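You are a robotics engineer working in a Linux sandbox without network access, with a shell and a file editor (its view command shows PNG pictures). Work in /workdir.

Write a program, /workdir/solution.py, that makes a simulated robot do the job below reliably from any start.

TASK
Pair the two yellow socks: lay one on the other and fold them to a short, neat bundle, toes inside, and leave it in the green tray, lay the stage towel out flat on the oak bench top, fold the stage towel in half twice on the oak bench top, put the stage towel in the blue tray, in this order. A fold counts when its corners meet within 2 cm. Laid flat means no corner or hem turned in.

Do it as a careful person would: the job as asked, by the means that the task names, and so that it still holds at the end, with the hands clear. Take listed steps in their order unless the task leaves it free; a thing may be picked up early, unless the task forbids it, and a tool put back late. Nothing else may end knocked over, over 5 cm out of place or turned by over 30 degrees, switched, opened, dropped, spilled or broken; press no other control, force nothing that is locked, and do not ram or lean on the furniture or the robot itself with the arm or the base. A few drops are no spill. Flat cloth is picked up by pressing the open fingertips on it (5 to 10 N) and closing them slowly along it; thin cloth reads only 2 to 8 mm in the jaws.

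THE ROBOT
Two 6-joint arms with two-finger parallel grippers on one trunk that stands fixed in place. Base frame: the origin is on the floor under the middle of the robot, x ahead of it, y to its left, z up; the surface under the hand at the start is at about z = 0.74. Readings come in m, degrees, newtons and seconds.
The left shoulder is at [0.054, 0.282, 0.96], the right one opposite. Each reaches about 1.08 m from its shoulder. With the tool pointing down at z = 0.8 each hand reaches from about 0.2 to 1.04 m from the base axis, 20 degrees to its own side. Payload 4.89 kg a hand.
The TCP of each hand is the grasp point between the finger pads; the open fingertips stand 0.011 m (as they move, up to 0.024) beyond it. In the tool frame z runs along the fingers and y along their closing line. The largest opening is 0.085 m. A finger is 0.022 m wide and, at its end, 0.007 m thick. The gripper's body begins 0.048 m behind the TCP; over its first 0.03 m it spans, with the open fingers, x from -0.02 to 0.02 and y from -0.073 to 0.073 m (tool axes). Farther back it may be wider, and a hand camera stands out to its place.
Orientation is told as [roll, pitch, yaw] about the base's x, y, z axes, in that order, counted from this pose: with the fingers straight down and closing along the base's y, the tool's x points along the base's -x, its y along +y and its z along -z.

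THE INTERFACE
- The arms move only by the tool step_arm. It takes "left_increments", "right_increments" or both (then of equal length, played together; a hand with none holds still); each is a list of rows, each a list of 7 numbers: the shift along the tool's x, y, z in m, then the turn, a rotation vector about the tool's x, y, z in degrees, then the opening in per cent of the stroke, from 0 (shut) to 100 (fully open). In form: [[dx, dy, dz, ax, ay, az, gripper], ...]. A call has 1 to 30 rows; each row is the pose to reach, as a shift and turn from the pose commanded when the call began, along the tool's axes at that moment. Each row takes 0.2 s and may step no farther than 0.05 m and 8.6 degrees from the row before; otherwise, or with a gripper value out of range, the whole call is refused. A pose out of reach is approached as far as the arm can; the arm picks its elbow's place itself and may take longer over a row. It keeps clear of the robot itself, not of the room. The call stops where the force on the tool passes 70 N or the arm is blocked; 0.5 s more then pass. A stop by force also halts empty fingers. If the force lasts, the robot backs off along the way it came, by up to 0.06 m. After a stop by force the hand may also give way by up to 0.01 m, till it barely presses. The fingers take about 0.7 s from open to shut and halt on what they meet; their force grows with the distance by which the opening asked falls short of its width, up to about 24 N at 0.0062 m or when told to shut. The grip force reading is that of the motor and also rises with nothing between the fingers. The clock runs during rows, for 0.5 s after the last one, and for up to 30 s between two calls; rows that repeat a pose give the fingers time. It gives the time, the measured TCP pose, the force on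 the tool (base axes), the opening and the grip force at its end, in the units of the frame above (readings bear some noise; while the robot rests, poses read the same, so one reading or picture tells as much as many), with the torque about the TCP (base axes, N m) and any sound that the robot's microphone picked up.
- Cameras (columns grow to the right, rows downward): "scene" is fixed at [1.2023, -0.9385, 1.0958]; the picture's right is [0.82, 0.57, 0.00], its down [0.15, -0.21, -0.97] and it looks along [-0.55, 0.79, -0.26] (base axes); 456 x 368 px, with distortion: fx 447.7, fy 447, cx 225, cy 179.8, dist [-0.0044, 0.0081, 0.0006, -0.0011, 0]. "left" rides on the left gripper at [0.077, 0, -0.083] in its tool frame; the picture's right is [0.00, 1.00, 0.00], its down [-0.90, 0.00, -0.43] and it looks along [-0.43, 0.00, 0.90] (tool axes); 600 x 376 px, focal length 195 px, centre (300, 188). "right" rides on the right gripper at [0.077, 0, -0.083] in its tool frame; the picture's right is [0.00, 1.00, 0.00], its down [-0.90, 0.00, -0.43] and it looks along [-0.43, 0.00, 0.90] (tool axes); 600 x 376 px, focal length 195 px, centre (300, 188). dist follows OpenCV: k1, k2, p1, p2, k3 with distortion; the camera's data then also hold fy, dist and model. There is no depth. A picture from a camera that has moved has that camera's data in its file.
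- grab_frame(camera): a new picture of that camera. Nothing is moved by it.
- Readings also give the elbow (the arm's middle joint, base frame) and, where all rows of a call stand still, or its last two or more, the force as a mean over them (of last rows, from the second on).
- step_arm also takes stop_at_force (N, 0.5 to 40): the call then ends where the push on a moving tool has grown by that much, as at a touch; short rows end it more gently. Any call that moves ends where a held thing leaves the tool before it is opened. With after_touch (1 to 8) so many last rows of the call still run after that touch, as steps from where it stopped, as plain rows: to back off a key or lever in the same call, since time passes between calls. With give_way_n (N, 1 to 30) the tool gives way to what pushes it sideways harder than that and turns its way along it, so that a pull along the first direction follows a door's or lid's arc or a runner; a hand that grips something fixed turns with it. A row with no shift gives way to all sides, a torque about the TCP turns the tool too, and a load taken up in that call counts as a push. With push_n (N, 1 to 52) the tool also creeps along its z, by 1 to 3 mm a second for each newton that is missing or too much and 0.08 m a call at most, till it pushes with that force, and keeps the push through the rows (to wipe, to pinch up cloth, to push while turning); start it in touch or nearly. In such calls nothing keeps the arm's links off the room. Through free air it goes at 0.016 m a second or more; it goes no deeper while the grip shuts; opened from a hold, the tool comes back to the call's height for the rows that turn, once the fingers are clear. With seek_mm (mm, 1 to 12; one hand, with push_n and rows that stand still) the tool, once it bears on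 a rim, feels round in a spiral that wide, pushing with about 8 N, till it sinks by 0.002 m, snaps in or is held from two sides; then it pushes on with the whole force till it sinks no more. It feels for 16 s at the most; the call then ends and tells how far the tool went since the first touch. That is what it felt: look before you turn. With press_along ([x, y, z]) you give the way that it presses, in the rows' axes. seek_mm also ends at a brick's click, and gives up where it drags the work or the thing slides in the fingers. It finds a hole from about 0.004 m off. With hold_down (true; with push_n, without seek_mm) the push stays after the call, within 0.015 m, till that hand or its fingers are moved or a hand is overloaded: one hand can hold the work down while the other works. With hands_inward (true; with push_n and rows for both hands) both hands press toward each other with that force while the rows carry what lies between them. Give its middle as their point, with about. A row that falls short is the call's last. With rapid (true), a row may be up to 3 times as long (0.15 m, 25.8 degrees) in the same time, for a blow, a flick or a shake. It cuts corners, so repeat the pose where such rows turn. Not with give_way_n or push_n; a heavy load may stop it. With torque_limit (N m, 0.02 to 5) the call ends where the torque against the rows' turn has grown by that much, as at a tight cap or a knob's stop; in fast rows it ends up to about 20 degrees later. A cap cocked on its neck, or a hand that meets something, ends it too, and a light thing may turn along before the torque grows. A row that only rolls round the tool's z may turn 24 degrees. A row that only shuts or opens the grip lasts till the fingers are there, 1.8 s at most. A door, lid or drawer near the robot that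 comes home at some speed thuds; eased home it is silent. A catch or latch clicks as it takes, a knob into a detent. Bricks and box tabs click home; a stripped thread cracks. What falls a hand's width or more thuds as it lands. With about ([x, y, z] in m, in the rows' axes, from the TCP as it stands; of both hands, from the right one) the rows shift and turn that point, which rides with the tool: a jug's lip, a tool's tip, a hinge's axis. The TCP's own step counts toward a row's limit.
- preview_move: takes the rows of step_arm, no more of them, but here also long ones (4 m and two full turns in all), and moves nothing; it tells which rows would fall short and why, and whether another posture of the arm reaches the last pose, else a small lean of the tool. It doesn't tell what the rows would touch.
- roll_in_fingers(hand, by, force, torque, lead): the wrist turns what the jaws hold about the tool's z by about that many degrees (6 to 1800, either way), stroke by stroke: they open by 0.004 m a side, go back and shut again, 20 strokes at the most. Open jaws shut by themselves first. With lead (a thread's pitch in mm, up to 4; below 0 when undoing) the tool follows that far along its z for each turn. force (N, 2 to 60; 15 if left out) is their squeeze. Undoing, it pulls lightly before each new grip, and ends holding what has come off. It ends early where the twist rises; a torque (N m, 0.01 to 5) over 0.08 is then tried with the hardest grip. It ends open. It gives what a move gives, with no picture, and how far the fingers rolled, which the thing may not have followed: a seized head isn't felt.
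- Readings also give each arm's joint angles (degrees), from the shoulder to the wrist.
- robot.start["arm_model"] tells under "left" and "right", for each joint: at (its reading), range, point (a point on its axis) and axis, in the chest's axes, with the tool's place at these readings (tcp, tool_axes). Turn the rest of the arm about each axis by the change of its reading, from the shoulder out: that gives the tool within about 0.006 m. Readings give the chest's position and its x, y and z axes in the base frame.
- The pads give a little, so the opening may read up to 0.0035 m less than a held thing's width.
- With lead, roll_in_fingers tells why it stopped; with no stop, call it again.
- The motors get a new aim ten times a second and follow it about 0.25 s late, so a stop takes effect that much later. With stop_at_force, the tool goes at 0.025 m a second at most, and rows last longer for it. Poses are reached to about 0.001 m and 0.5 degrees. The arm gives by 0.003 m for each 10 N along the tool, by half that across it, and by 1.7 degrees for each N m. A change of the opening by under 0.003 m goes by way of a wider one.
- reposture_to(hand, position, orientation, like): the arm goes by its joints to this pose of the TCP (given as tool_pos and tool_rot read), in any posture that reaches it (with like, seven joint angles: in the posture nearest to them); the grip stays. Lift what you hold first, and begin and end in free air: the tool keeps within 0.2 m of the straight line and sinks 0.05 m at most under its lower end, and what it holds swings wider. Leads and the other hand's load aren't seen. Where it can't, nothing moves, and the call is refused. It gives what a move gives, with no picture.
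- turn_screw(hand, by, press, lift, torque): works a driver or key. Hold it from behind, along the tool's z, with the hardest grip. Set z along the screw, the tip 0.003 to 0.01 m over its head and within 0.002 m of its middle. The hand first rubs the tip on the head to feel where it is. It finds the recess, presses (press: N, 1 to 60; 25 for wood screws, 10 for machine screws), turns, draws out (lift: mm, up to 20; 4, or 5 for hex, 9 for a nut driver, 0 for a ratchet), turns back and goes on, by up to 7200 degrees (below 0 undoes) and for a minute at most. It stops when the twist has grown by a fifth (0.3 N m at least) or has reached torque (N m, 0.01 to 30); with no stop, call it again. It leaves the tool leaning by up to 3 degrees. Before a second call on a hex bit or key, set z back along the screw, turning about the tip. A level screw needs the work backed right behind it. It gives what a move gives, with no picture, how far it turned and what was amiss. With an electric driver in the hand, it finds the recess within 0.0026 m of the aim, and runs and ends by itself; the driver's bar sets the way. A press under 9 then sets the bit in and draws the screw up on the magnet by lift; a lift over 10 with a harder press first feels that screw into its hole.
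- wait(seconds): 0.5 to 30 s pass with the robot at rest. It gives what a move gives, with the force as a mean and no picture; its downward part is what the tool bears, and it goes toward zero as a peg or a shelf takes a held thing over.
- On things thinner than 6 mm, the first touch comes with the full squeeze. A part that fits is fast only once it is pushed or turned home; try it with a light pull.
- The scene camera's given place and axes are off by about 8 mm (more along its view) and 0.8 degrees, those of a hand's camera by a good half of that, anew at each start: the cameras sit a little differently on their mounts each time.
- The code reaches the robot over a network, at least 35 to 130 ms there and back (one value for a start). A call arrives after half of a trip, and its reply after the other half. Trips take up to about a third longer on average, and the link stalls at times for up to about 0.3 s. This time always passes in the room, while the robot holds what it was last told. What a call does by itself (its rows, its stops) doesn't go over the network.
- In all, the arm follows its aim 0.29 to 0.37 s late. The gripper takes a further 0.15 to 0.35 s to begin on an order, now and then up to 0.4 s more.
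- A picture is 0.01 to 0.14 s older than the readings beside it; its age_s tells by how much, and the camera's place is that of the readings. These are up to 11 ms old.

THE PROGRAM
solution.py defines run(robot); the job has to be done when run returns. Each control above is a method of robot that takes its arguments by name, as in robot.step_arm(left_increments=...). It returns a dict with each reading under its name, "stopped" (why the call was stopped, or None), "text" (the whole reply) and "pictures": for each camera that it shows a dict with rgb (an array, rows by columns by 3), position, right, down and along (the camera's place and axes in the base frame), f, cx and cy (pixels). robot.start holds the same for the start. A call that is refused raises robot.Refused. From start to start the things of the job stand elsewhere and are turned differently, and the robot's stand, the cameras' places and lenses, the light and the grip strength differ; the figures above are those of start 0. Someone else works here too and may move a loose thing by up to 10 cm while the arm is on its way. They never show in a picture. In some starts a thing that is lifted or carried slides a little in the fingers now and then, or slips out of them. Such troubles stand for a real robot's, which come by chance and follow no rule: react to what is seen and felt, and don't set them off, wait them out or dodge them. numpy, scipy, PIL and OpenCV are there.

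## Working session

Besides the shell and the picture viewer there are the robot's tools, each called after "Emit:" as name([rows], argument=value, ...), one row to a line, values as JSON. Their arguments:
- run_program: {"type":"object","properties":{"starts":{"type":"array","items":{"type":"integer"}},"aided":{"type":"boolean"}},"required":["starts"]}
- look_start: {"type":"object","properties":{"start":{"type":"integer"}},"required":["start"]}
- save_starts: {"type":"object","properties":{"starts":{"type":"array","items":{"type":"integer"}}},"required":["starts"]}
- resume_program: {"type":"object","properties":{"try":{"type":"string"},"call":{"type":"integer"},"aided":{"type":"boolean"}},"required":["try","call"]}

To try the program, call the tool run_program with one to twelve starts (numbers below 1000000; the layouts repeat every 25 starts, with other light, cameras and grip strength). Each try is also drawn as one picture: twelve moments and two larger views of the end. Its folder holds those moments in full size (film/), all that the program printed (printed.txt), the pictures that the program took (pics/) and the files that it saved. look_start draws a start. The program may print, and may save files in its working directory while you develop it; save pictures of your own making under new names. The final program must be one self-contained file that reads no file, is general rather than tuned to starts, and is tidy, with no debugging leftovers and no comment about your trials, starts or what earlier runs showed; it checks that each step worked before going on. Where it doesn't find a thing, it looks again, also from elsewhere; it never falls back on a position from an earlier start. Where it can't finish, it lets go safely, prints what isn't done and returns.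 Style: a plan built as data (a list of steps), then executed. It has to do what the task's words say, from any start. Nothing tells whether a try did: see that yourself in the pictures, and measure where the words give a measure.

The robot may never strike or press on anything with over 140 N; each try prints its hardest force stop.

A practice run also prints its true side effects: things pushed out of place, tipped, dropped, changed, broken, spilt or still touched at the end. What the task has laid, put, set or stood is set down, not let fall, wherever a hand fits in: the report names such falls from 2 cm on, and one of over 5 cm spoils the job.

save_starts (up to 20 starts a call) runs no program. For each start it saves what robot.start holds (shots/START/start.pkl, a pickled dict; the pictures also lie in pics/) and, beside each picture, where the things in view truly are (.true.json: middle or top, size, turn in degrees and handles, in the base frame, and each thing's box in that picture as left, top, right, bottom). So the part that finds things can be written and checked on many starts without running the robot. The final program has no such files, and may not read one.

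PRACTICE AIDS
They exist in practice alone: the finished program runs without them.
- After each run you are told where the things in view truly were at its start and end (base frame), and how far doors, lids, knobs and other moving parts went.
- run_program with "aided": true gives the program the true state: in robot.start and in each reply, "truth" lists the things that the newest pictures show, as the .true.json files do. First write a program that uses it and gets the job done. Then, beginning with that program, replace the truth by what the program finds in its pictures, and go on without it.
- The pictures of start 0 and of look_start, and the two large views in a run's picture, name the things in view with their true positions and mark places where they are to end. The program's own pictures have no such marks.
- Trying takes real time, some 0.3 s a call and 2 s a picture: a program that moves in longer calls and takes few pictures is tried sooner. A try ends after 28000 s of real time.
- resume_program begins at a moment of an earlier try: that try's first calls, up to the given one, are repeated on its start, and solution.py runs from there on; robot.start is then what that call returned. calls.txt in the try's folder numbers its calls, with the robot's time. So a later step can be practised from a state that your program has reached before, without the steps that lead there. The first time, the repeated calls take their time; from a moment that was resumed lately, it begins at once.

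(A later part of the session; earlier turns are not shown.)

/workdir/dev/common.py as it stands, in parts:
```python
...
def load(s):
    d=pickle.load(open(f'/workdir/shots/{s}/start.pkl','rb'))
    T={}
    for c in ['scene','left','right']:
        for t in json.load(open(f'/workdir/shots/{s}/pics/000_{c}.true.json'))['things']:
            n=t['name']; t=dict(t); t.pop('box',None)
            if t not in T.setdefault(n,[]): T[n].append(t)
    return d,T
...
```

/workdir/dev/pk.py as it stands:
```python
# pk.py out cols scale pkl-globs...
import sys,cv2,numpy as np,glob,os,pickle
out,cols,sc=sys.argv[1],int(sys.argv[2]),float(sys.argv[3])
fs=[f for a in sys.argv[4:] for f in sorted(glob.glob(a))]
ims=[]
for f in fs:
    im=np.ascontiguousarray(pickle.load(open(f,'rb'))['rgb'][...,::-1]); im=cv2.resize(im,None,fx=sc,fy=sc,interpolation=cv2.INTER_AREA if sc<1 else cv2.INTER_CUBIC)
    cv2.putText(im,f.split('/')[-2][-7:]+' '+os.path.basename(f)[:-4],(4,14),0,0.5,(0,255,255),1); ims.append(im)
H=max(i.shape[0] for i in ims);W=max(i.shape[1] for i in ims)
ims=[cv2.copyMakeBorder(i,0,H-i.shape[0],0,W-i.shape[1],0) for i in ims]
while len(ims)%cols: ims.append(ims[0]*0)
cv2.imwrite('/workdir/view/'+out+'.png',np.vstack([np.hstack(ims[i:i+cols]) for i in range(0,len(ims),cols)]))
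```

```bash
cd /workdir; cat > dev/crop.py <<'E'
# crop.py out cols scale x0 y0 x1 y1 globs
import sys,cv2,numpy as np,glob,os,pickle
out,cols,sc=sys.argv[1],int(sys.argv[2]),float(sys.argv[3]); b=list(map(int,sys.argv[4:8]))
fs=[f for a in sys.argv[8:] for f in sorted(glob.glob(a))]
ims=[]
for f in fs:
    im=np.ascontiguousarray(pickle.load(open(f,'rb'))['rgb'][b[1]:b[3],b[0]:b[2],::-1]); im=cv2.resize(im,None,fx=sc,fy=sc,interpolation=cv2.INTER_CUBIC)
    im=np.clip(255*(im/255.)**0.75,0,255).astype(np.uint8)
    cv2.putText(im,f.split('/')[-2].split('start')[-1]+' '+os.path.basename(f)[1:-4],(4,14),0,0.5,(0,255,255),1); ims.append(im)
while len(ims)%cols: ims.append(ims[0]*0)
cv2.imwrite('/workdir/view/'+out+'.png',np.vstack([np.hstack(ims[i:i+cols]) for i in range(0,len(ims),cols)]))
E
python3 dev/crop.py m 6 1.5 200 130 400 300 runs/007_start{7,82,107,132,182,207,232,257}/v00\*
```

```text
(no output)
```

View /workdir/view/m.png

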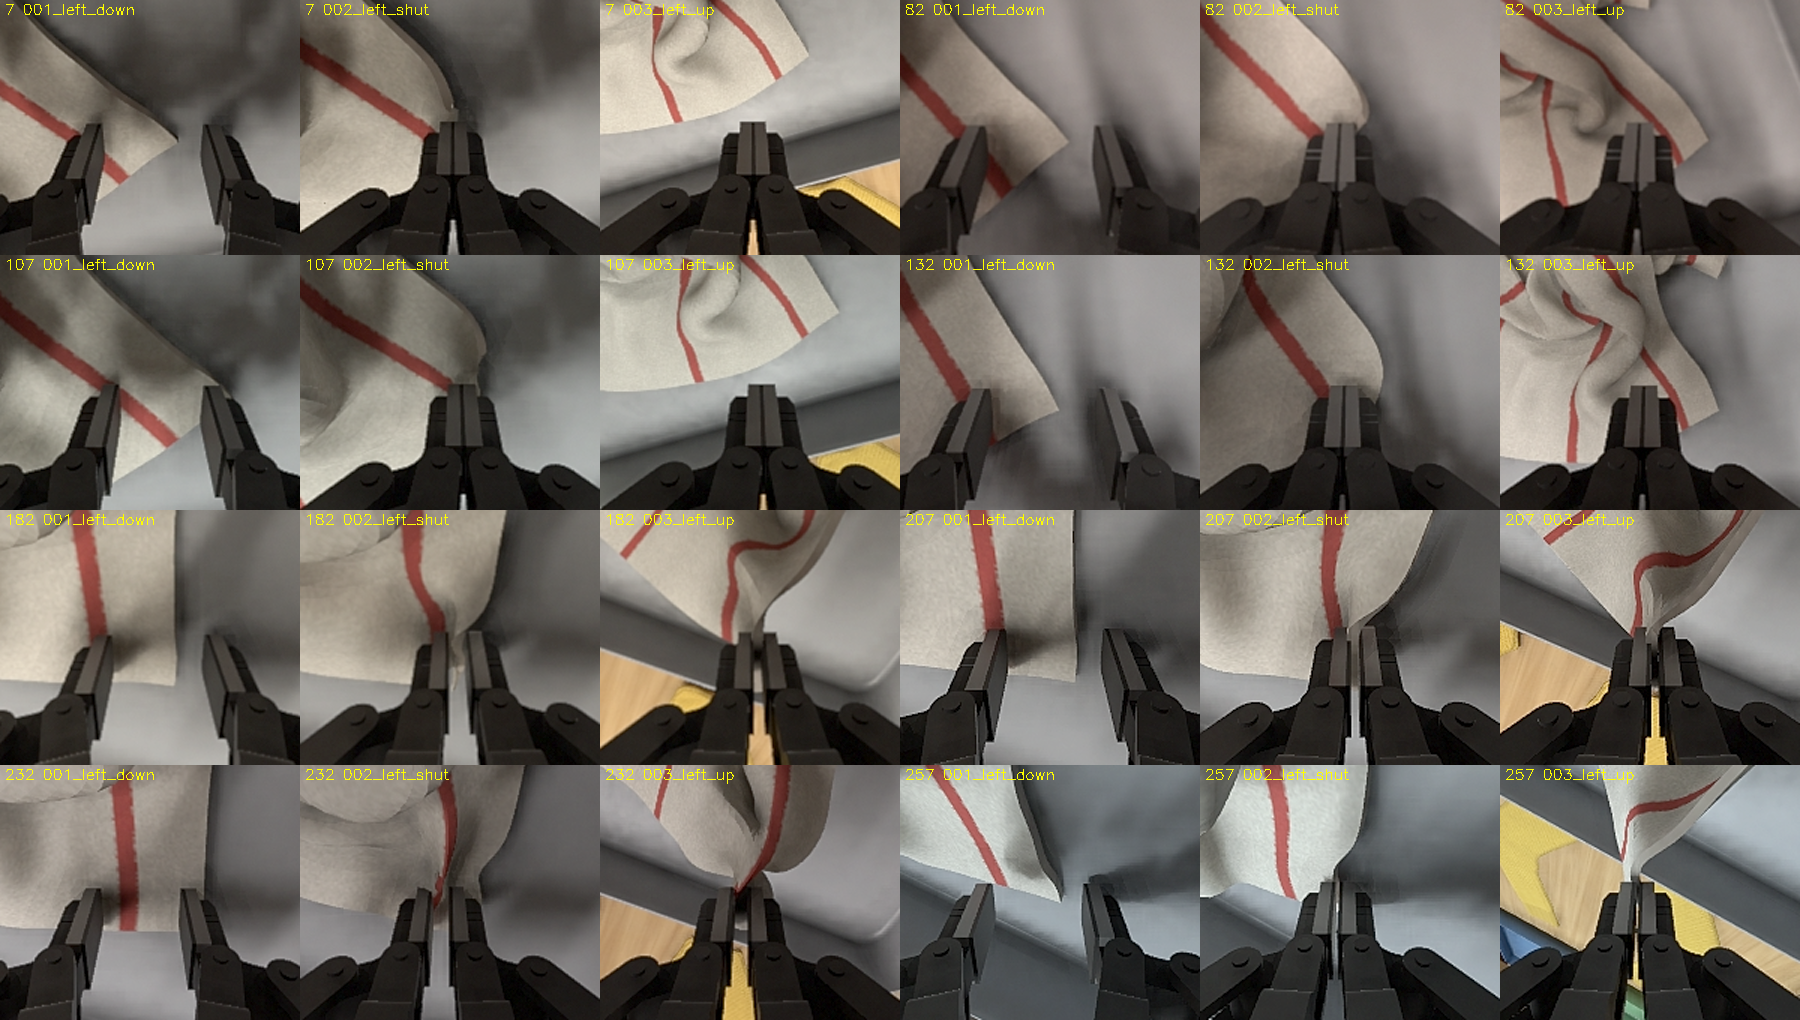

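```bash
cd /workdir/dev; cat > motion.py <<'E'
import numpy as np
import cv2
from scipy.spatial.transform import Rotation

HANDS = ("left", "right")
ARM_BASE = {"left": np.array([0.06, 0.42]), "right": np.array([0.06, -0.42])}
FULL_GAP = 0.085
BENCH = 0.74


class Setback(Exception):
    """A move or a grasp did not go as planned."""


# ---------------------------------------------------------------- geometry

def unit(v):
    return np.asarray(v, float) / max(np.linalg.norm(v), 1e-9)


def way(degrees):
    return np.array([np.cos(np.radians(degrees)), np.sin(np.radians(degrees))])


def heading(v):
    return float(np.degrees(np.arctan2(v[1], v[0])))


def wrap(degrees, period=360.0):
    return (degrees + period / 2) % period - period / 2


def left_of(v):
    return np.array([-v[1], v[0]])


def dist(a, b):
    return float(np.linalg.norm(np.asarray(a) - np.asarray(b)))


class Pose:
    """A hand's pose, told by its fingertips.

    xy is the middle between the tips and z their lowest point. side is the heading of the camera's side of the
    hand, lean a level vector that points where the tips lean (its length in degrees), and gap the opening.
    """

    def __init__(self, xy, z, side=180.0, lean=(0.0, 0.0), gap=0.0):
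        self.xy, self.z, self.side = np.array(xy, float), float(z), float(side)
        self.lean, self.gap = np.array(lean, float), float(gap)

    def but(self, **changes):
        return Pose(**{**vars(self), **changes})

    def toward(self, other, t):
        return Pose(**{k: v + (vars(other)[k] - v) * t for k, v in vars(self).items()})

    def axes(self):
        upright = np.column_stack([[*way(self.side), 0], [*way(self.side - 90), 0], [0, 0, -1]])
        return Rotation.from_rotvec([self.lean[1], -self.lean[0], 0], degrees=True).as_matrix() @ upright

    def tcp(self):
        axes = self.axes()
        length = np.sqrt(0.0572 ** 2 - (self.gap / 2 - 0.005) ** 2) * 0.93 - 0.0292
        corner = 0.011 * abs(axes[2, 0]) + (self.gap / 2 + 0.006) * abs(axes[2, 1])
        return np.array([*self.xy, self.z + corner]) - axes[:, 2] * length

    @staticmethod
    def of(hand, tcp, axes, gap):
        lean = unit(axes[:2, 2]) * np.degrees(np.arccos(np.clip(-axes[2, 2], -1, 1)))
        upright = Rotation.from_rotvec([-lean[1], lean[0], 0], degrees=True).as_matrix() @ axes
        pose = Pose((0, 0), 0, wrist_side(hand, tcp[:2], heading(upright[:, 0])), lean, gap)
        shift = tcp - pose.tcp()
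        return pose.but(xy=shift[:2], z=shift[2])


def arm_heading(hand, xy):
    """Heading of the upright plane in which the arm lies when its wrist is over xy."""
    span = np.asarray(xy) - ARM_BASE[hand]
    return heading(span) + (1 if hand == "left" else -1) * np.degrees(np.arcsin(0.134 / np.linalg.norm(span)))


def wrist_side(hand, xy, side):
    """The same heading, counted within the wrist's range of turn."""
    plane = arm_heading(hand, xy)
    return plane + (side - plane) % 360


def overreach(hand, pose):
    """How far the wrist lies beyond the comfortable length of upper arm and forearm."""
    along = pose.axes()[:, 2]
    wrist = pose.tcp() - 0.242 * along
    plane = way(arm_heading(hand, wrist[:2]))
    link = unit(np.cross(along, [*left_of(plane), 0]))
    joint = wrist - 0.1 * link
    return np.hypot((joint[:2] - ARM_BASE[hand]) @ plane, joint[2] - 0.96) - 0.806


def in_reach(hand, pose, direction=None, most=55.0):
    """The pose, leaning just as much more as the arm needs to get there."""
    if overreach(hand, pose) <= 0:
        return pose
    direction = unit(pose.xy - ARM_BASE[hand]) if direction is None else direction
    low, high = 0.0, most
    for _ in range(12):
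        middle = (low + high) / 2
        if overreach(hand, pose.but(lean=pose.lean + direction * middle)) > 0:
            low = middle
        else:
            high = middle
    return pose.but(lean=pose.lean + direction * high)


# ---------------------------------------------------------------- arms

class Arms:
    """Moves the hands through poses in the base frame and keeps the latest readings."""

    def __init__(self, robot):
        self.robot, self.reading = robot, robot.start
        self.pose, self.doubt = {}, {}
        for hand in HANDS:
            self.pose[hand] = self.measured(hand, min(FULL_GAP, self.gap(hand)))
            self.doubt[hand] = 0

    def gap(self, hand):
        return self.reading[hand + "_finger_gap"]

    def force(self, hand):
        return np.array(self.reading.get(hand + "_mean force", self.reading[hand + "_wrist_force"]))

    def measured(self, hand, gap):
        turn = Rotation.from_euler("xyz", self.reading[hand + "_tool_rot"], degrees=True).as_matrix()
        return Pose.of(hand, np.array(self.reading[hand + "_tool_pos"]), turn @ np.diag([-1.0, 1, -1]), gap)

    def rows(self, legs, pace):
        """Cuts legs ({hand: pose}, with an optional pace or count of rows) into rows that step_arm accepts."""
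        now = {hand: self.pose[hand] for hand in HANDS if any(hand in leg for leg in legs)}
        rows = []
        for leg in legs:
            goal = {hand: leg.get(hand, now[hand]) for hand in now}
            count = max([leg.get("rows", 1)] + [
                int(np.ceil(dist([*now[h].xy, now[h].z], [*goal[h].xy, goal[h].z]) / leg.get("pace", pace) - 1e-6))
                for h in now])
            while True:
                cut = [{h: in_reach(h, now[h].toward(goal[h], i / count)) for h in now} for i in range(count + 1)]
                excess = max(max(dist(a[h].tcp(), b[h].tcp()) / 0.048,
                                 np.degrees(Rotation.from_matrix(a[h].axes().T @ b[h].axes()).magnitude()) / 8.3)
                             for a, b in zip(cut, cut[1:]) for h in now)
                if excess <= 1:
                    break
                count = int(np.ceil(count * excess))
            rows += cut[1:]
            now = goal
        return rows

    def increments(self, rows):
        arguments = {}
        for hand in rows[0]:
            origin, axes = self.pose[hand].tcp(), self.pose[hand].axes()
            arguments[hand + "_increments"] = [
                [*map(float, axes.T @ (row[hand].tcp() - origin)),
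                 *map(float, Rotation.from_matrix(axes.T @ row[hand].axes()).as_rotvec(degrees=True)),
                 float(np.clip(row[hand].gap / FULL_GAP * 100, 0, 100))] for row in rows]
        return arguments

    def move(self, *legs, pace=0.045, **options):
        rows = self.rows(legs, pace)
        while rows:
            count = len(rows) if len(rows) <= 30 else min(30, self.under_half_turn(rows))
            count = min(count, self.under_half_turn(rows))
            part, rows = rows[:count], rows[count:]
            self.reading = self.robot.step_arm(**self.increments(part), **options)
            stopped = self.reading["stopped"] or ("out of reach" in self.reading["text"] and "out of reach")
            self.note(part, options)
            for hand, pose in part[-1].items():
                self.track(hand, pose, stopped, "push_n" in options)
            if stopped and "stop_at_force" in options and "as much as was asked" in stopped:
                return True
            if stopped:
                raise Setback(stopped)
        return False

    def under_half_turn(self, rows):
        for i, row in enumerate(rows):
            if any(abs(pose.side - self.pose[hand].side) > 165 for hand, pose in row.items()):
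                return max(i, 1)
        return len(rows)

    def track(self, hand, asked, stopped, pushed):
        """Keeps the commanded pose, from which step_arm counts, also where the robot has changed it."""
        seen = self.measured(hand, asked.gap)
        seen.side = asked.side + wrap(seen.side - asked.side)
        if stopped:
            seen.side = wrist_side(hand, seen.xy, seen.side)
            self.pose[hand], self.doubt[hand] = seen, 3
        elif pushed:
            self.pose[hand], self.doubt[hand] = asked.but(z=seen.z - 0.0003 * self.force(hand)[2]), 2
        elif self.doubt[hand] and np.linalg.norm(self.force(hand)) < 2.5:
            self.pose[hand] = asked.toward(seen, 0.6)
            self.doubt[hand] -= 1
        else:
            self.pose[hand] = asked

    def note(self, part, options):
        pass
E
cat > devkit.py <<'E'

# ---- development only
import os, pickle, time
_log = open("log.txt", "w")
def log(*a): print(*a, file=_log, flush=True)
def start_no(): return int(os.getcwd().split("start")[-1].split("_")[0])
_t = [time.time()]
def _note(self, part, options):
    r = self.reading; now = time.time()
    f = lambda v, n=1: np.round(v, n).tolist()
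    log(f"[{r['t']:.1f} +{now-_t[0]:.0f}] n{len(part)}", options and {k: (v if np.isscalar(v) else '') for k, v in options.items()} or '', r["stopped"] or '', *[
        f"{h[0]}: {f([*p.xy, p.z], 3)} s{p.side:.0f} l{f(p.lean, 0)} e{f((np.array(r[h+'_tool_pos']) - p.tcp()) * 1000)} F{f(self.force(h))} gap {self.gap(h)*1000:.1f}" for h, p in part[-1].items()])
    _t[0] = now
    extra = [l for l in r["text"].split("\n") if not l.startswith(("t:", "left_", "right_", "chest", "left joints", "right joints", "stopped in"))]
    if extra: log("   NOTE", extra)
Arms.note = _note
_n = [0]
def snap(A, cam, tag=""):
    r = A.robot.grab_frame(camera=cam)
    p = r["pictures"][cam]; _n[0] += 1
    pickle.dump(dict(p, truth=r.get("truth"), reading={k: v for k, v in r.items() if k.startswith(cam)}), open(f"v{_n[0]:03d}_{cam}_{tag}.pkl", "wb"))
    log("look", _n[0], cam, tag)
    A.truth = r.get("truth")
    return p
def things(t, name): return [x for x in t if x["name"] == name]
def run(robot):
    try: main(robot)
    except Setback as e: print("STOP", e)
E
cat > prim.py <<'E'

def pinch(A, hold, floor, force=7.0, rows=6):
    """hold: hand -> (open pose, closed pose)"""
    A.move({h: a.but(z=floor + 0.03) for h, (a, b) in hold.items()}, {**{h: a.but(z=floor + 0.003) for h, (a, b) in hold.items()}, "pace": 0.014})
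    z = floor + 0.003
    A.move({**{h: a.but(z=z) for h, (a, b) in hold.items()}, "rows": 3}, {**{h: b.but(z=z) for h, (a, b) in hold.items()}, "rows": rows},
           {h: b.but(z=z, side=b.side + 1) for h, (a, b) in hold.items()}, {h: b.but(z=z) for h, (a, b) in hold.items()}, push_n=force)

def edge_hold(h, p, out, side, inset=0.028, w=0.04, roll=6.0, meet=0.15):
    """p on the edge, out: unit vector off the cloth"""
    a = Pose(p + out * (w / 2 - inset), 0.75, wrist_side(h, p, side), -out * roll, w)
    nod = left_of(out) * np.sign(left_of(out) @ (p - ARM_BASE[h]))
    a = in_reach(h, a, nod, 40)
    return a, a.but(xy=p + out * (meet * w - inset), gap=0.0)
E
cat > e5.py <<'E'
def main(robot):
    A = Arms(robot)
    k = start_no() // 25
    T = robot.start["truth"]
    y0 = things(T, "oak bench top")[0]["top"][1]
    c = np.array(things(T, "stage towel")[0]["corners"])
    far, near = c[0, :2], c[3, :2]
    inset, w = [(0.028, 0.04), (0.028, 0.04), (0.035, 0.05), (0.022, 0.04)][k % 4]
    hold = {"left": edge_hold("left", far + way(115) * 0.013, way(25), 115, inset, w), "right": edge_hold("right", near + way(67) * 0.013, way(157), 67, inset, w)}
    A.move({"left": hold["left"][0].but(z=0.88), "right": A.pose["right"].but(side=90)}, {"right": hold["right"][0].but(z=0.88)})
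    pinch(A, hold, 0.747)
    snap(A, "left", "shut"); snap(A, "right", "shut")
    yc = y0 + 0.12
    W = 0.30 - 2 * inset + 0.004
    def both(c, z, ang, w=W, **k):
        return {**{h: Pose(np.array(c) + s * way(ang) * w / 2, z, 90 + ang) for h, s in (("left", 1), ("right", -1))}, **k}
    mid = (far + near) / 2
    A.move({h: A.pose[h].but(z=0.84) for h in HANDS}, both(mid + [-0.08, -0.06], 1.05, 30, W - .01), both([0.6, yc + 0.15], 1.19, 70), both([0.49, yc], 1.19, 90), {"rows": 3})
    snap(A, "scene", "hang"); snap(A, "left", "hang")
    A.move(both([0.49, yc], 0.84, 90), both([0.75, yc], 0.80, 90))
    snap(A, "scene", "drag")
    X = 0.99
    end = both([X, yc], 0.744, 90, pace=0.02)
    for h in HANDS: end[h] = in_reach(h, end[h].but(xy=end[h].xy + [0, 0.03 * (1 if h == "left" else -1)], gap=0.02), way(0), 45).but(xy=end[h].xy, gap=0)
    A.move({h: end[h].but(z=0.77, xy=end[h].xy - [0.03, 0]) for h in HANDS}, end, pace=0.03)
    snap(A, "scene", "laid"); snap(A, "left", "laid")
    print(things(A.truth, "stage towel"))
    sw = 0.03 if k % 4 != 1 else 0.008
    A.move({**{h: end[h].but(xy=end[h].xy + [0, s * 0.006], gap=0.014) for h, s in (("left", 1), ("right", -1))}, "rows": 3}, {"rows": 1},
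           {**{h: end[h].but(xy=end[h].xy + [0, s * sw], gap=0.016, z=0.746) for h, s in (("left", 1), ("right", -1))}, "rows": 3},
           {h: end[h].but(xy=end[h].xy + [-0.01, s * sw], gap=0.03, z=0.84) for h, s in (("left", 1), ("right", -1))},
           {"left": Pose([0.6, yc + 0.4], 1.1, 180, gap=.085), "right": Pose([0.75, yc], 1.13, 180, gap=.085)})
    snap(A, "right", "end"); snap(A, "scene", "end")
    print(things(A.truth, "stage towel"))
E
cat motion.py devkit.py prim.py e5.py > ../solution.py
```

```text
(no output)
```

Emit:
run_program(starts=[0,29,58,82], aided=true)

```text
start 0: the program ran to its end; ended at 30 s after 16 calls; force stops 0; side effects: none; picture: runs/008_start0/film.png
truly, at the start (base frame, m): green tray inside top [0.943, -0.358, 0.744], turned -87.0 degrees; yellow sock middle [0.729, 0.008, 0.742]; yellow sock middle [0.891, 0.009, 0.743]; stage towel middle [0.809, 0.403, 0.768]; oak bench top top [0.949, -0.15, 0.74], turned -90.0 degrees; blue tray inside top [0.711, -0.433, 0.744], turned -89.0 degrees; grey basket middle [0.832, 0.406, 0.775], turned -94.0 degrees
truly, at the end (base frame, m): green tray inside top [0.943, -0.358, 0.744], turned -87.0 degrees; yellow sock middle [0.771, 0.004, 0.742]; yellow sock middle [0.924, 0.017, 0.742]; stage towel middle [0.793, -0.044, 0.745]; oak bench top top [0.949, -0.15, 0.74], turned -90.0 degrees; blue tray inside top [0.711, -0.433, 0.744], turned -89.0 degrees; grey basket middle [0.825, 0.405, 0.775], turned -94.0 degrees
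[{'name': 'stage towel', 'centre': [0.793, -0.046, 0.746], 'corners': [[0.598, -0.213, 0.743], [1.013, -0.156, 0.766], [1.002, 0.095, 0.759], [0.567, 0.082, 0.743]], 'top_z': 0.766}]
[{'name': 'stage towel', 'centre': [0.793, -0.044, 0.745], 'corners': [[0.598, -0.213, 0.743], [1.024, -0.159, 0.754], [0.991, 0.128, 0.753], [0.567, 0.082, 0.743]], 'top_z': 0.755}]

start 29: the program ran to its end; ended at 29 s after 16 calls; force stops 0; side effects: none; picture: runs/008_start29/film.png
truly, at the start (base frame, m): green tray inside top [0.924, -0.422, 0.744], turned -91.0 degrees; yellow sock middle [0.729, -0.055, 0.742]; yellow sock middle [0.891, -0.069, 0.743]; stage towel middle [0.808, 0.353, 0.767]; oak bench top top [0.949, -0.2, 0.74], turned -90.0 degrees; blue tray inside top [0.701, -0.424, 0.744], turned -88.0 degrees; grey basket middle [0.848, 0.371, 0.775], turned -91.0 degrees; blue tray middle [0.701, -0.424, 0.757], turned -88.0 degrees
truly, at the end (base frame, m): green tray inside top [0.924, -0.422, 0.744], turned -91.0 degrees; yellow sock middle [0.811, -0.048, 0.743]; yellow sock middle [0.912, -0.067, 0.743]; stage towel middle [0.724, 0.048, 0.75]; oak bench top top [0.949, -0.2, 0.74], turned -90.0 degrees; blue tray inside top [0.701, -0.424, 0.744], turned -88.0 degrees; grey basket middle [0.847, 0.371, 0.775], turned -91.0 degrees
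[{'name': 'stage towel', 'centre': [0.725, 0.048, 0.75], 'corners': [[0.997, 0.044, 0.753], [0.997, 0.044, 0.753], [0.534, 0.108, 0.733], [0.547, -0.023, 0.743]], 'top_z': 0.773}]
[{'name': 'stage towel', 'centre': [0.724, 0.048, 0.75], 'corners': [[0.99, 0.041, 0.747], [1.0, 0.051, 0.759], [0.534, 0.108, 0.733], [0.547, -0.023, 0.743]], 'top_z': 0.774}]

start 58: the program ran to its end; ended at 32 s after 16 calls; force stops 0; side effects: none; picture: runs/008_start58/film.png
truly, at the start (base frame, m): green tray inside top [0.934, -0.298, 0.744], turned -93.0 degrees; yellow sock middle [0.73, 0.052, 0.742]; yellow sock middle [0.94, 0.028, 0.743]; stage towel middle [0.808, 0.453, 0.767]; oak bench top top [0.949, -0.1, 0.74], turned -90.0 degrees; blue tray inside top [0.692, -0.326, 0.744], turned -90.0 degrees; grey basket middle [0.816, 0.458, 0.775], turned -87.0 degrees; blue tray middle [0.692, -0.326, 0.757], turned -90.0 degrees
truly, at the end (base frame, m): green tray inside top [0.934, -0.298, 0.744], turned -93.0 degrees; yellow sock middle [0.838, 0.048, 0.742]; yellow sock middle [0.973, 0.037, 0.742]; stage towel middle [0.785, 0.005, 0.745]; oak bench top top [0.949, -0.1, 0.74], turned -90.0 degrees; blue tray inside top [0.692, -0.326, 0.744], turned -90.0 degrees; grey basket middle [0.805, 0.454, 0.775], turned -88.0 degrees
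[{'name': 'stage towel', 'centre': [0.784, 0.003, 0.745], 'corners': [[0.589, -0.162, 0.743], [1.012, -0.1, 0.761], [0.997, 0.139, 0.762], [0.56, 0.133, 0.743]], 'top_z': 0.767}]
[{'name': 'stage towel', 'centre': [0.785, 0.005, 0.745], 'corners': [[0.589, -0.163, 0.743], [1.019, -0.109, 0.751], [0.983, 0.172, 0.753], [0.56, 0.133, 0.743]], 'top_z': 0.753}]

start 82: the program ran to its end; ended at 29 s after 16 calls; force stops 0; side effects: none; picture: runs/008_start82/film.png
truly, at the start (base frame, m): green tray inside top [0.933, -0.516, 0.744], turned -91.0 degrees; yellow sock middle [0.68, -0.148, 0.742]; yellow sock middle [0.94, -0.188, 0.743]; stage towel middle [0.809, 0.252, 0.767]; oak bench top top [0.949, -0.3, 0.74], turned -90.0 degrees; blue tray inside top [0.696, -0.544, 0.744], turned -85.0 degrees; grey basket middle [0.822, 0.222, 0.775], turned -90.0 degrees; blue tray middle [0.696, -0.544, 0.757], turned -85.0 degrees
truly, at the end (base frame, m): green tray inside top [0.933, -0.516, 0.744], turned -91.0 degrees; yellow sock middle [0.802, -0.141, 0.742]; yellow sock middle [0.965, -0.195, 0.742]; stage towel middle [0.793, -0.182, 0.745]; oak bench top top [0.949, -0.3, 0.74], turned -90.0 degrees; blue tray inside top [0.696, -0.544, 0.744], turned -85.0 degrees; grey basket middle [0.816, 0.221, 0.775], turned -90.0 degrees
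[{'name': 'stage towel', 'centre': [0.792, -0.18, 0.745], 'corners': [[0.579, -0.33, 0.743], [1.01, -0.309, 0.749], [1.01, -0.056, 0.748], [0.579, -0.033, 0.744]], 'top_z': 0.764}]
[{'name': 'stage towel', 'centre': [0.793, -0.182, 0.745], 'corners': [[0.58, -0.329, 0.743], [1.006, -0.334, 0.756], [1.012, -0.045, 0.744], [0.579, -0.033, 0.744]], 'top_z': 0.756}]
```

```bash
cd /workdir; grep -v ^look runs/008_start0/log.txt | cut -c1-250; python3 dev/pk.py m 4 0.8 runs/008_start{0,29,58,82}/v00{3,6,8,9}\*
```

```text
[5.6 +6] n24   l: [0.903, 0.298, 0.88] s115 l[-5.0, -3.0] e[-1.1, 0.6, 0.6] F[-0.6, 0.4, -0.7] gap 40.3 r: [0.652, 0.323, 0.88] s67 l[10.0, 7.0] e[-0.6, -0.3, 0.2] F[-0.1, -0.2, 0.2] gap 40.5
[7.3 +4] n5   l: [0.903, 0.298, 0.75] s115 l[-5.0, -3.0] e[0.3, 0.6, 0.4] F[0.7, 0.3, 0.1] gap 40.3 r: [0.652, 0.323, 0.75] s67 l[8.0, 4.0] e[0.7, -0.2, 0.7] F[2.1, -0.8, 2.7] gap 40.5
[10.3 +12] n11 {'push_n': 7.0}  l: [0.891, 0.292, 0.75] s115 l[-5.0, -3.0] e[-0.5, -0.6, -3.6] F[-1.1, -0.1, 6.4] gap 2.8 r: [0.665, 0.317, 0.75] s67 l[9.0, 4.0] e[1.2, 1.5, -4.5] F[-0.6, 0.3, 7.4] gap 4.0
[16.4 +31] n25   l: [0.49, 0.094, 1.19] s180 l[0.0, 0.0] e[-1.7, -0.1, -2.7] F[-0.3, -0.6, -0.3] gap 2.8 r: [0.49, -0.154, 1.19] s180 l[0.0, 0.0] e[1.3, 1.1, -2.7] F[-0.3, -0.3, -0.4] gap 2.7
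[20.3 +18] n14   l: [0.75, 0.094, 0.8] s180 l[0.0, 0.0] e[0.8, 0.5, 0.2] F[-0.7, 0.0, 0.6] gap 2.8 r: [0.75, -0.154, 0.8] s180 l[0.0, 0.0] e[1.3, 0.6, 0.6] F[0.0, 0.6, -0.1] gap 2.7
[23.2 +31] n10   l: [0.99, 0.094, 0.744] s180 l[17.0, -1.0] e[0.7, 1.6, 2.5] F[-0.2, -0.1, 3.5] gap 2.8 r: [0.99, -0.154, 0.744] s180 l[12.0, 1.0] e[-0.2, -1.8, 2.1] F[-0.6, -0.4, 5.8] gap 2.7
[29.6 +32] n22   l: [0.6, 0.37, 1.1] s180 l[0.0, 0.0] e[-1.7, -0.4, 0.3] F[-0.4, -0.7, 0.7] gap 84.7 r: [0.75, -0.03, 1.13] s180 l[0.0, 0.0] e[1.4, -1.0, -1.6] F[-0.8, -0.6, 0.0] gap 85.2
```

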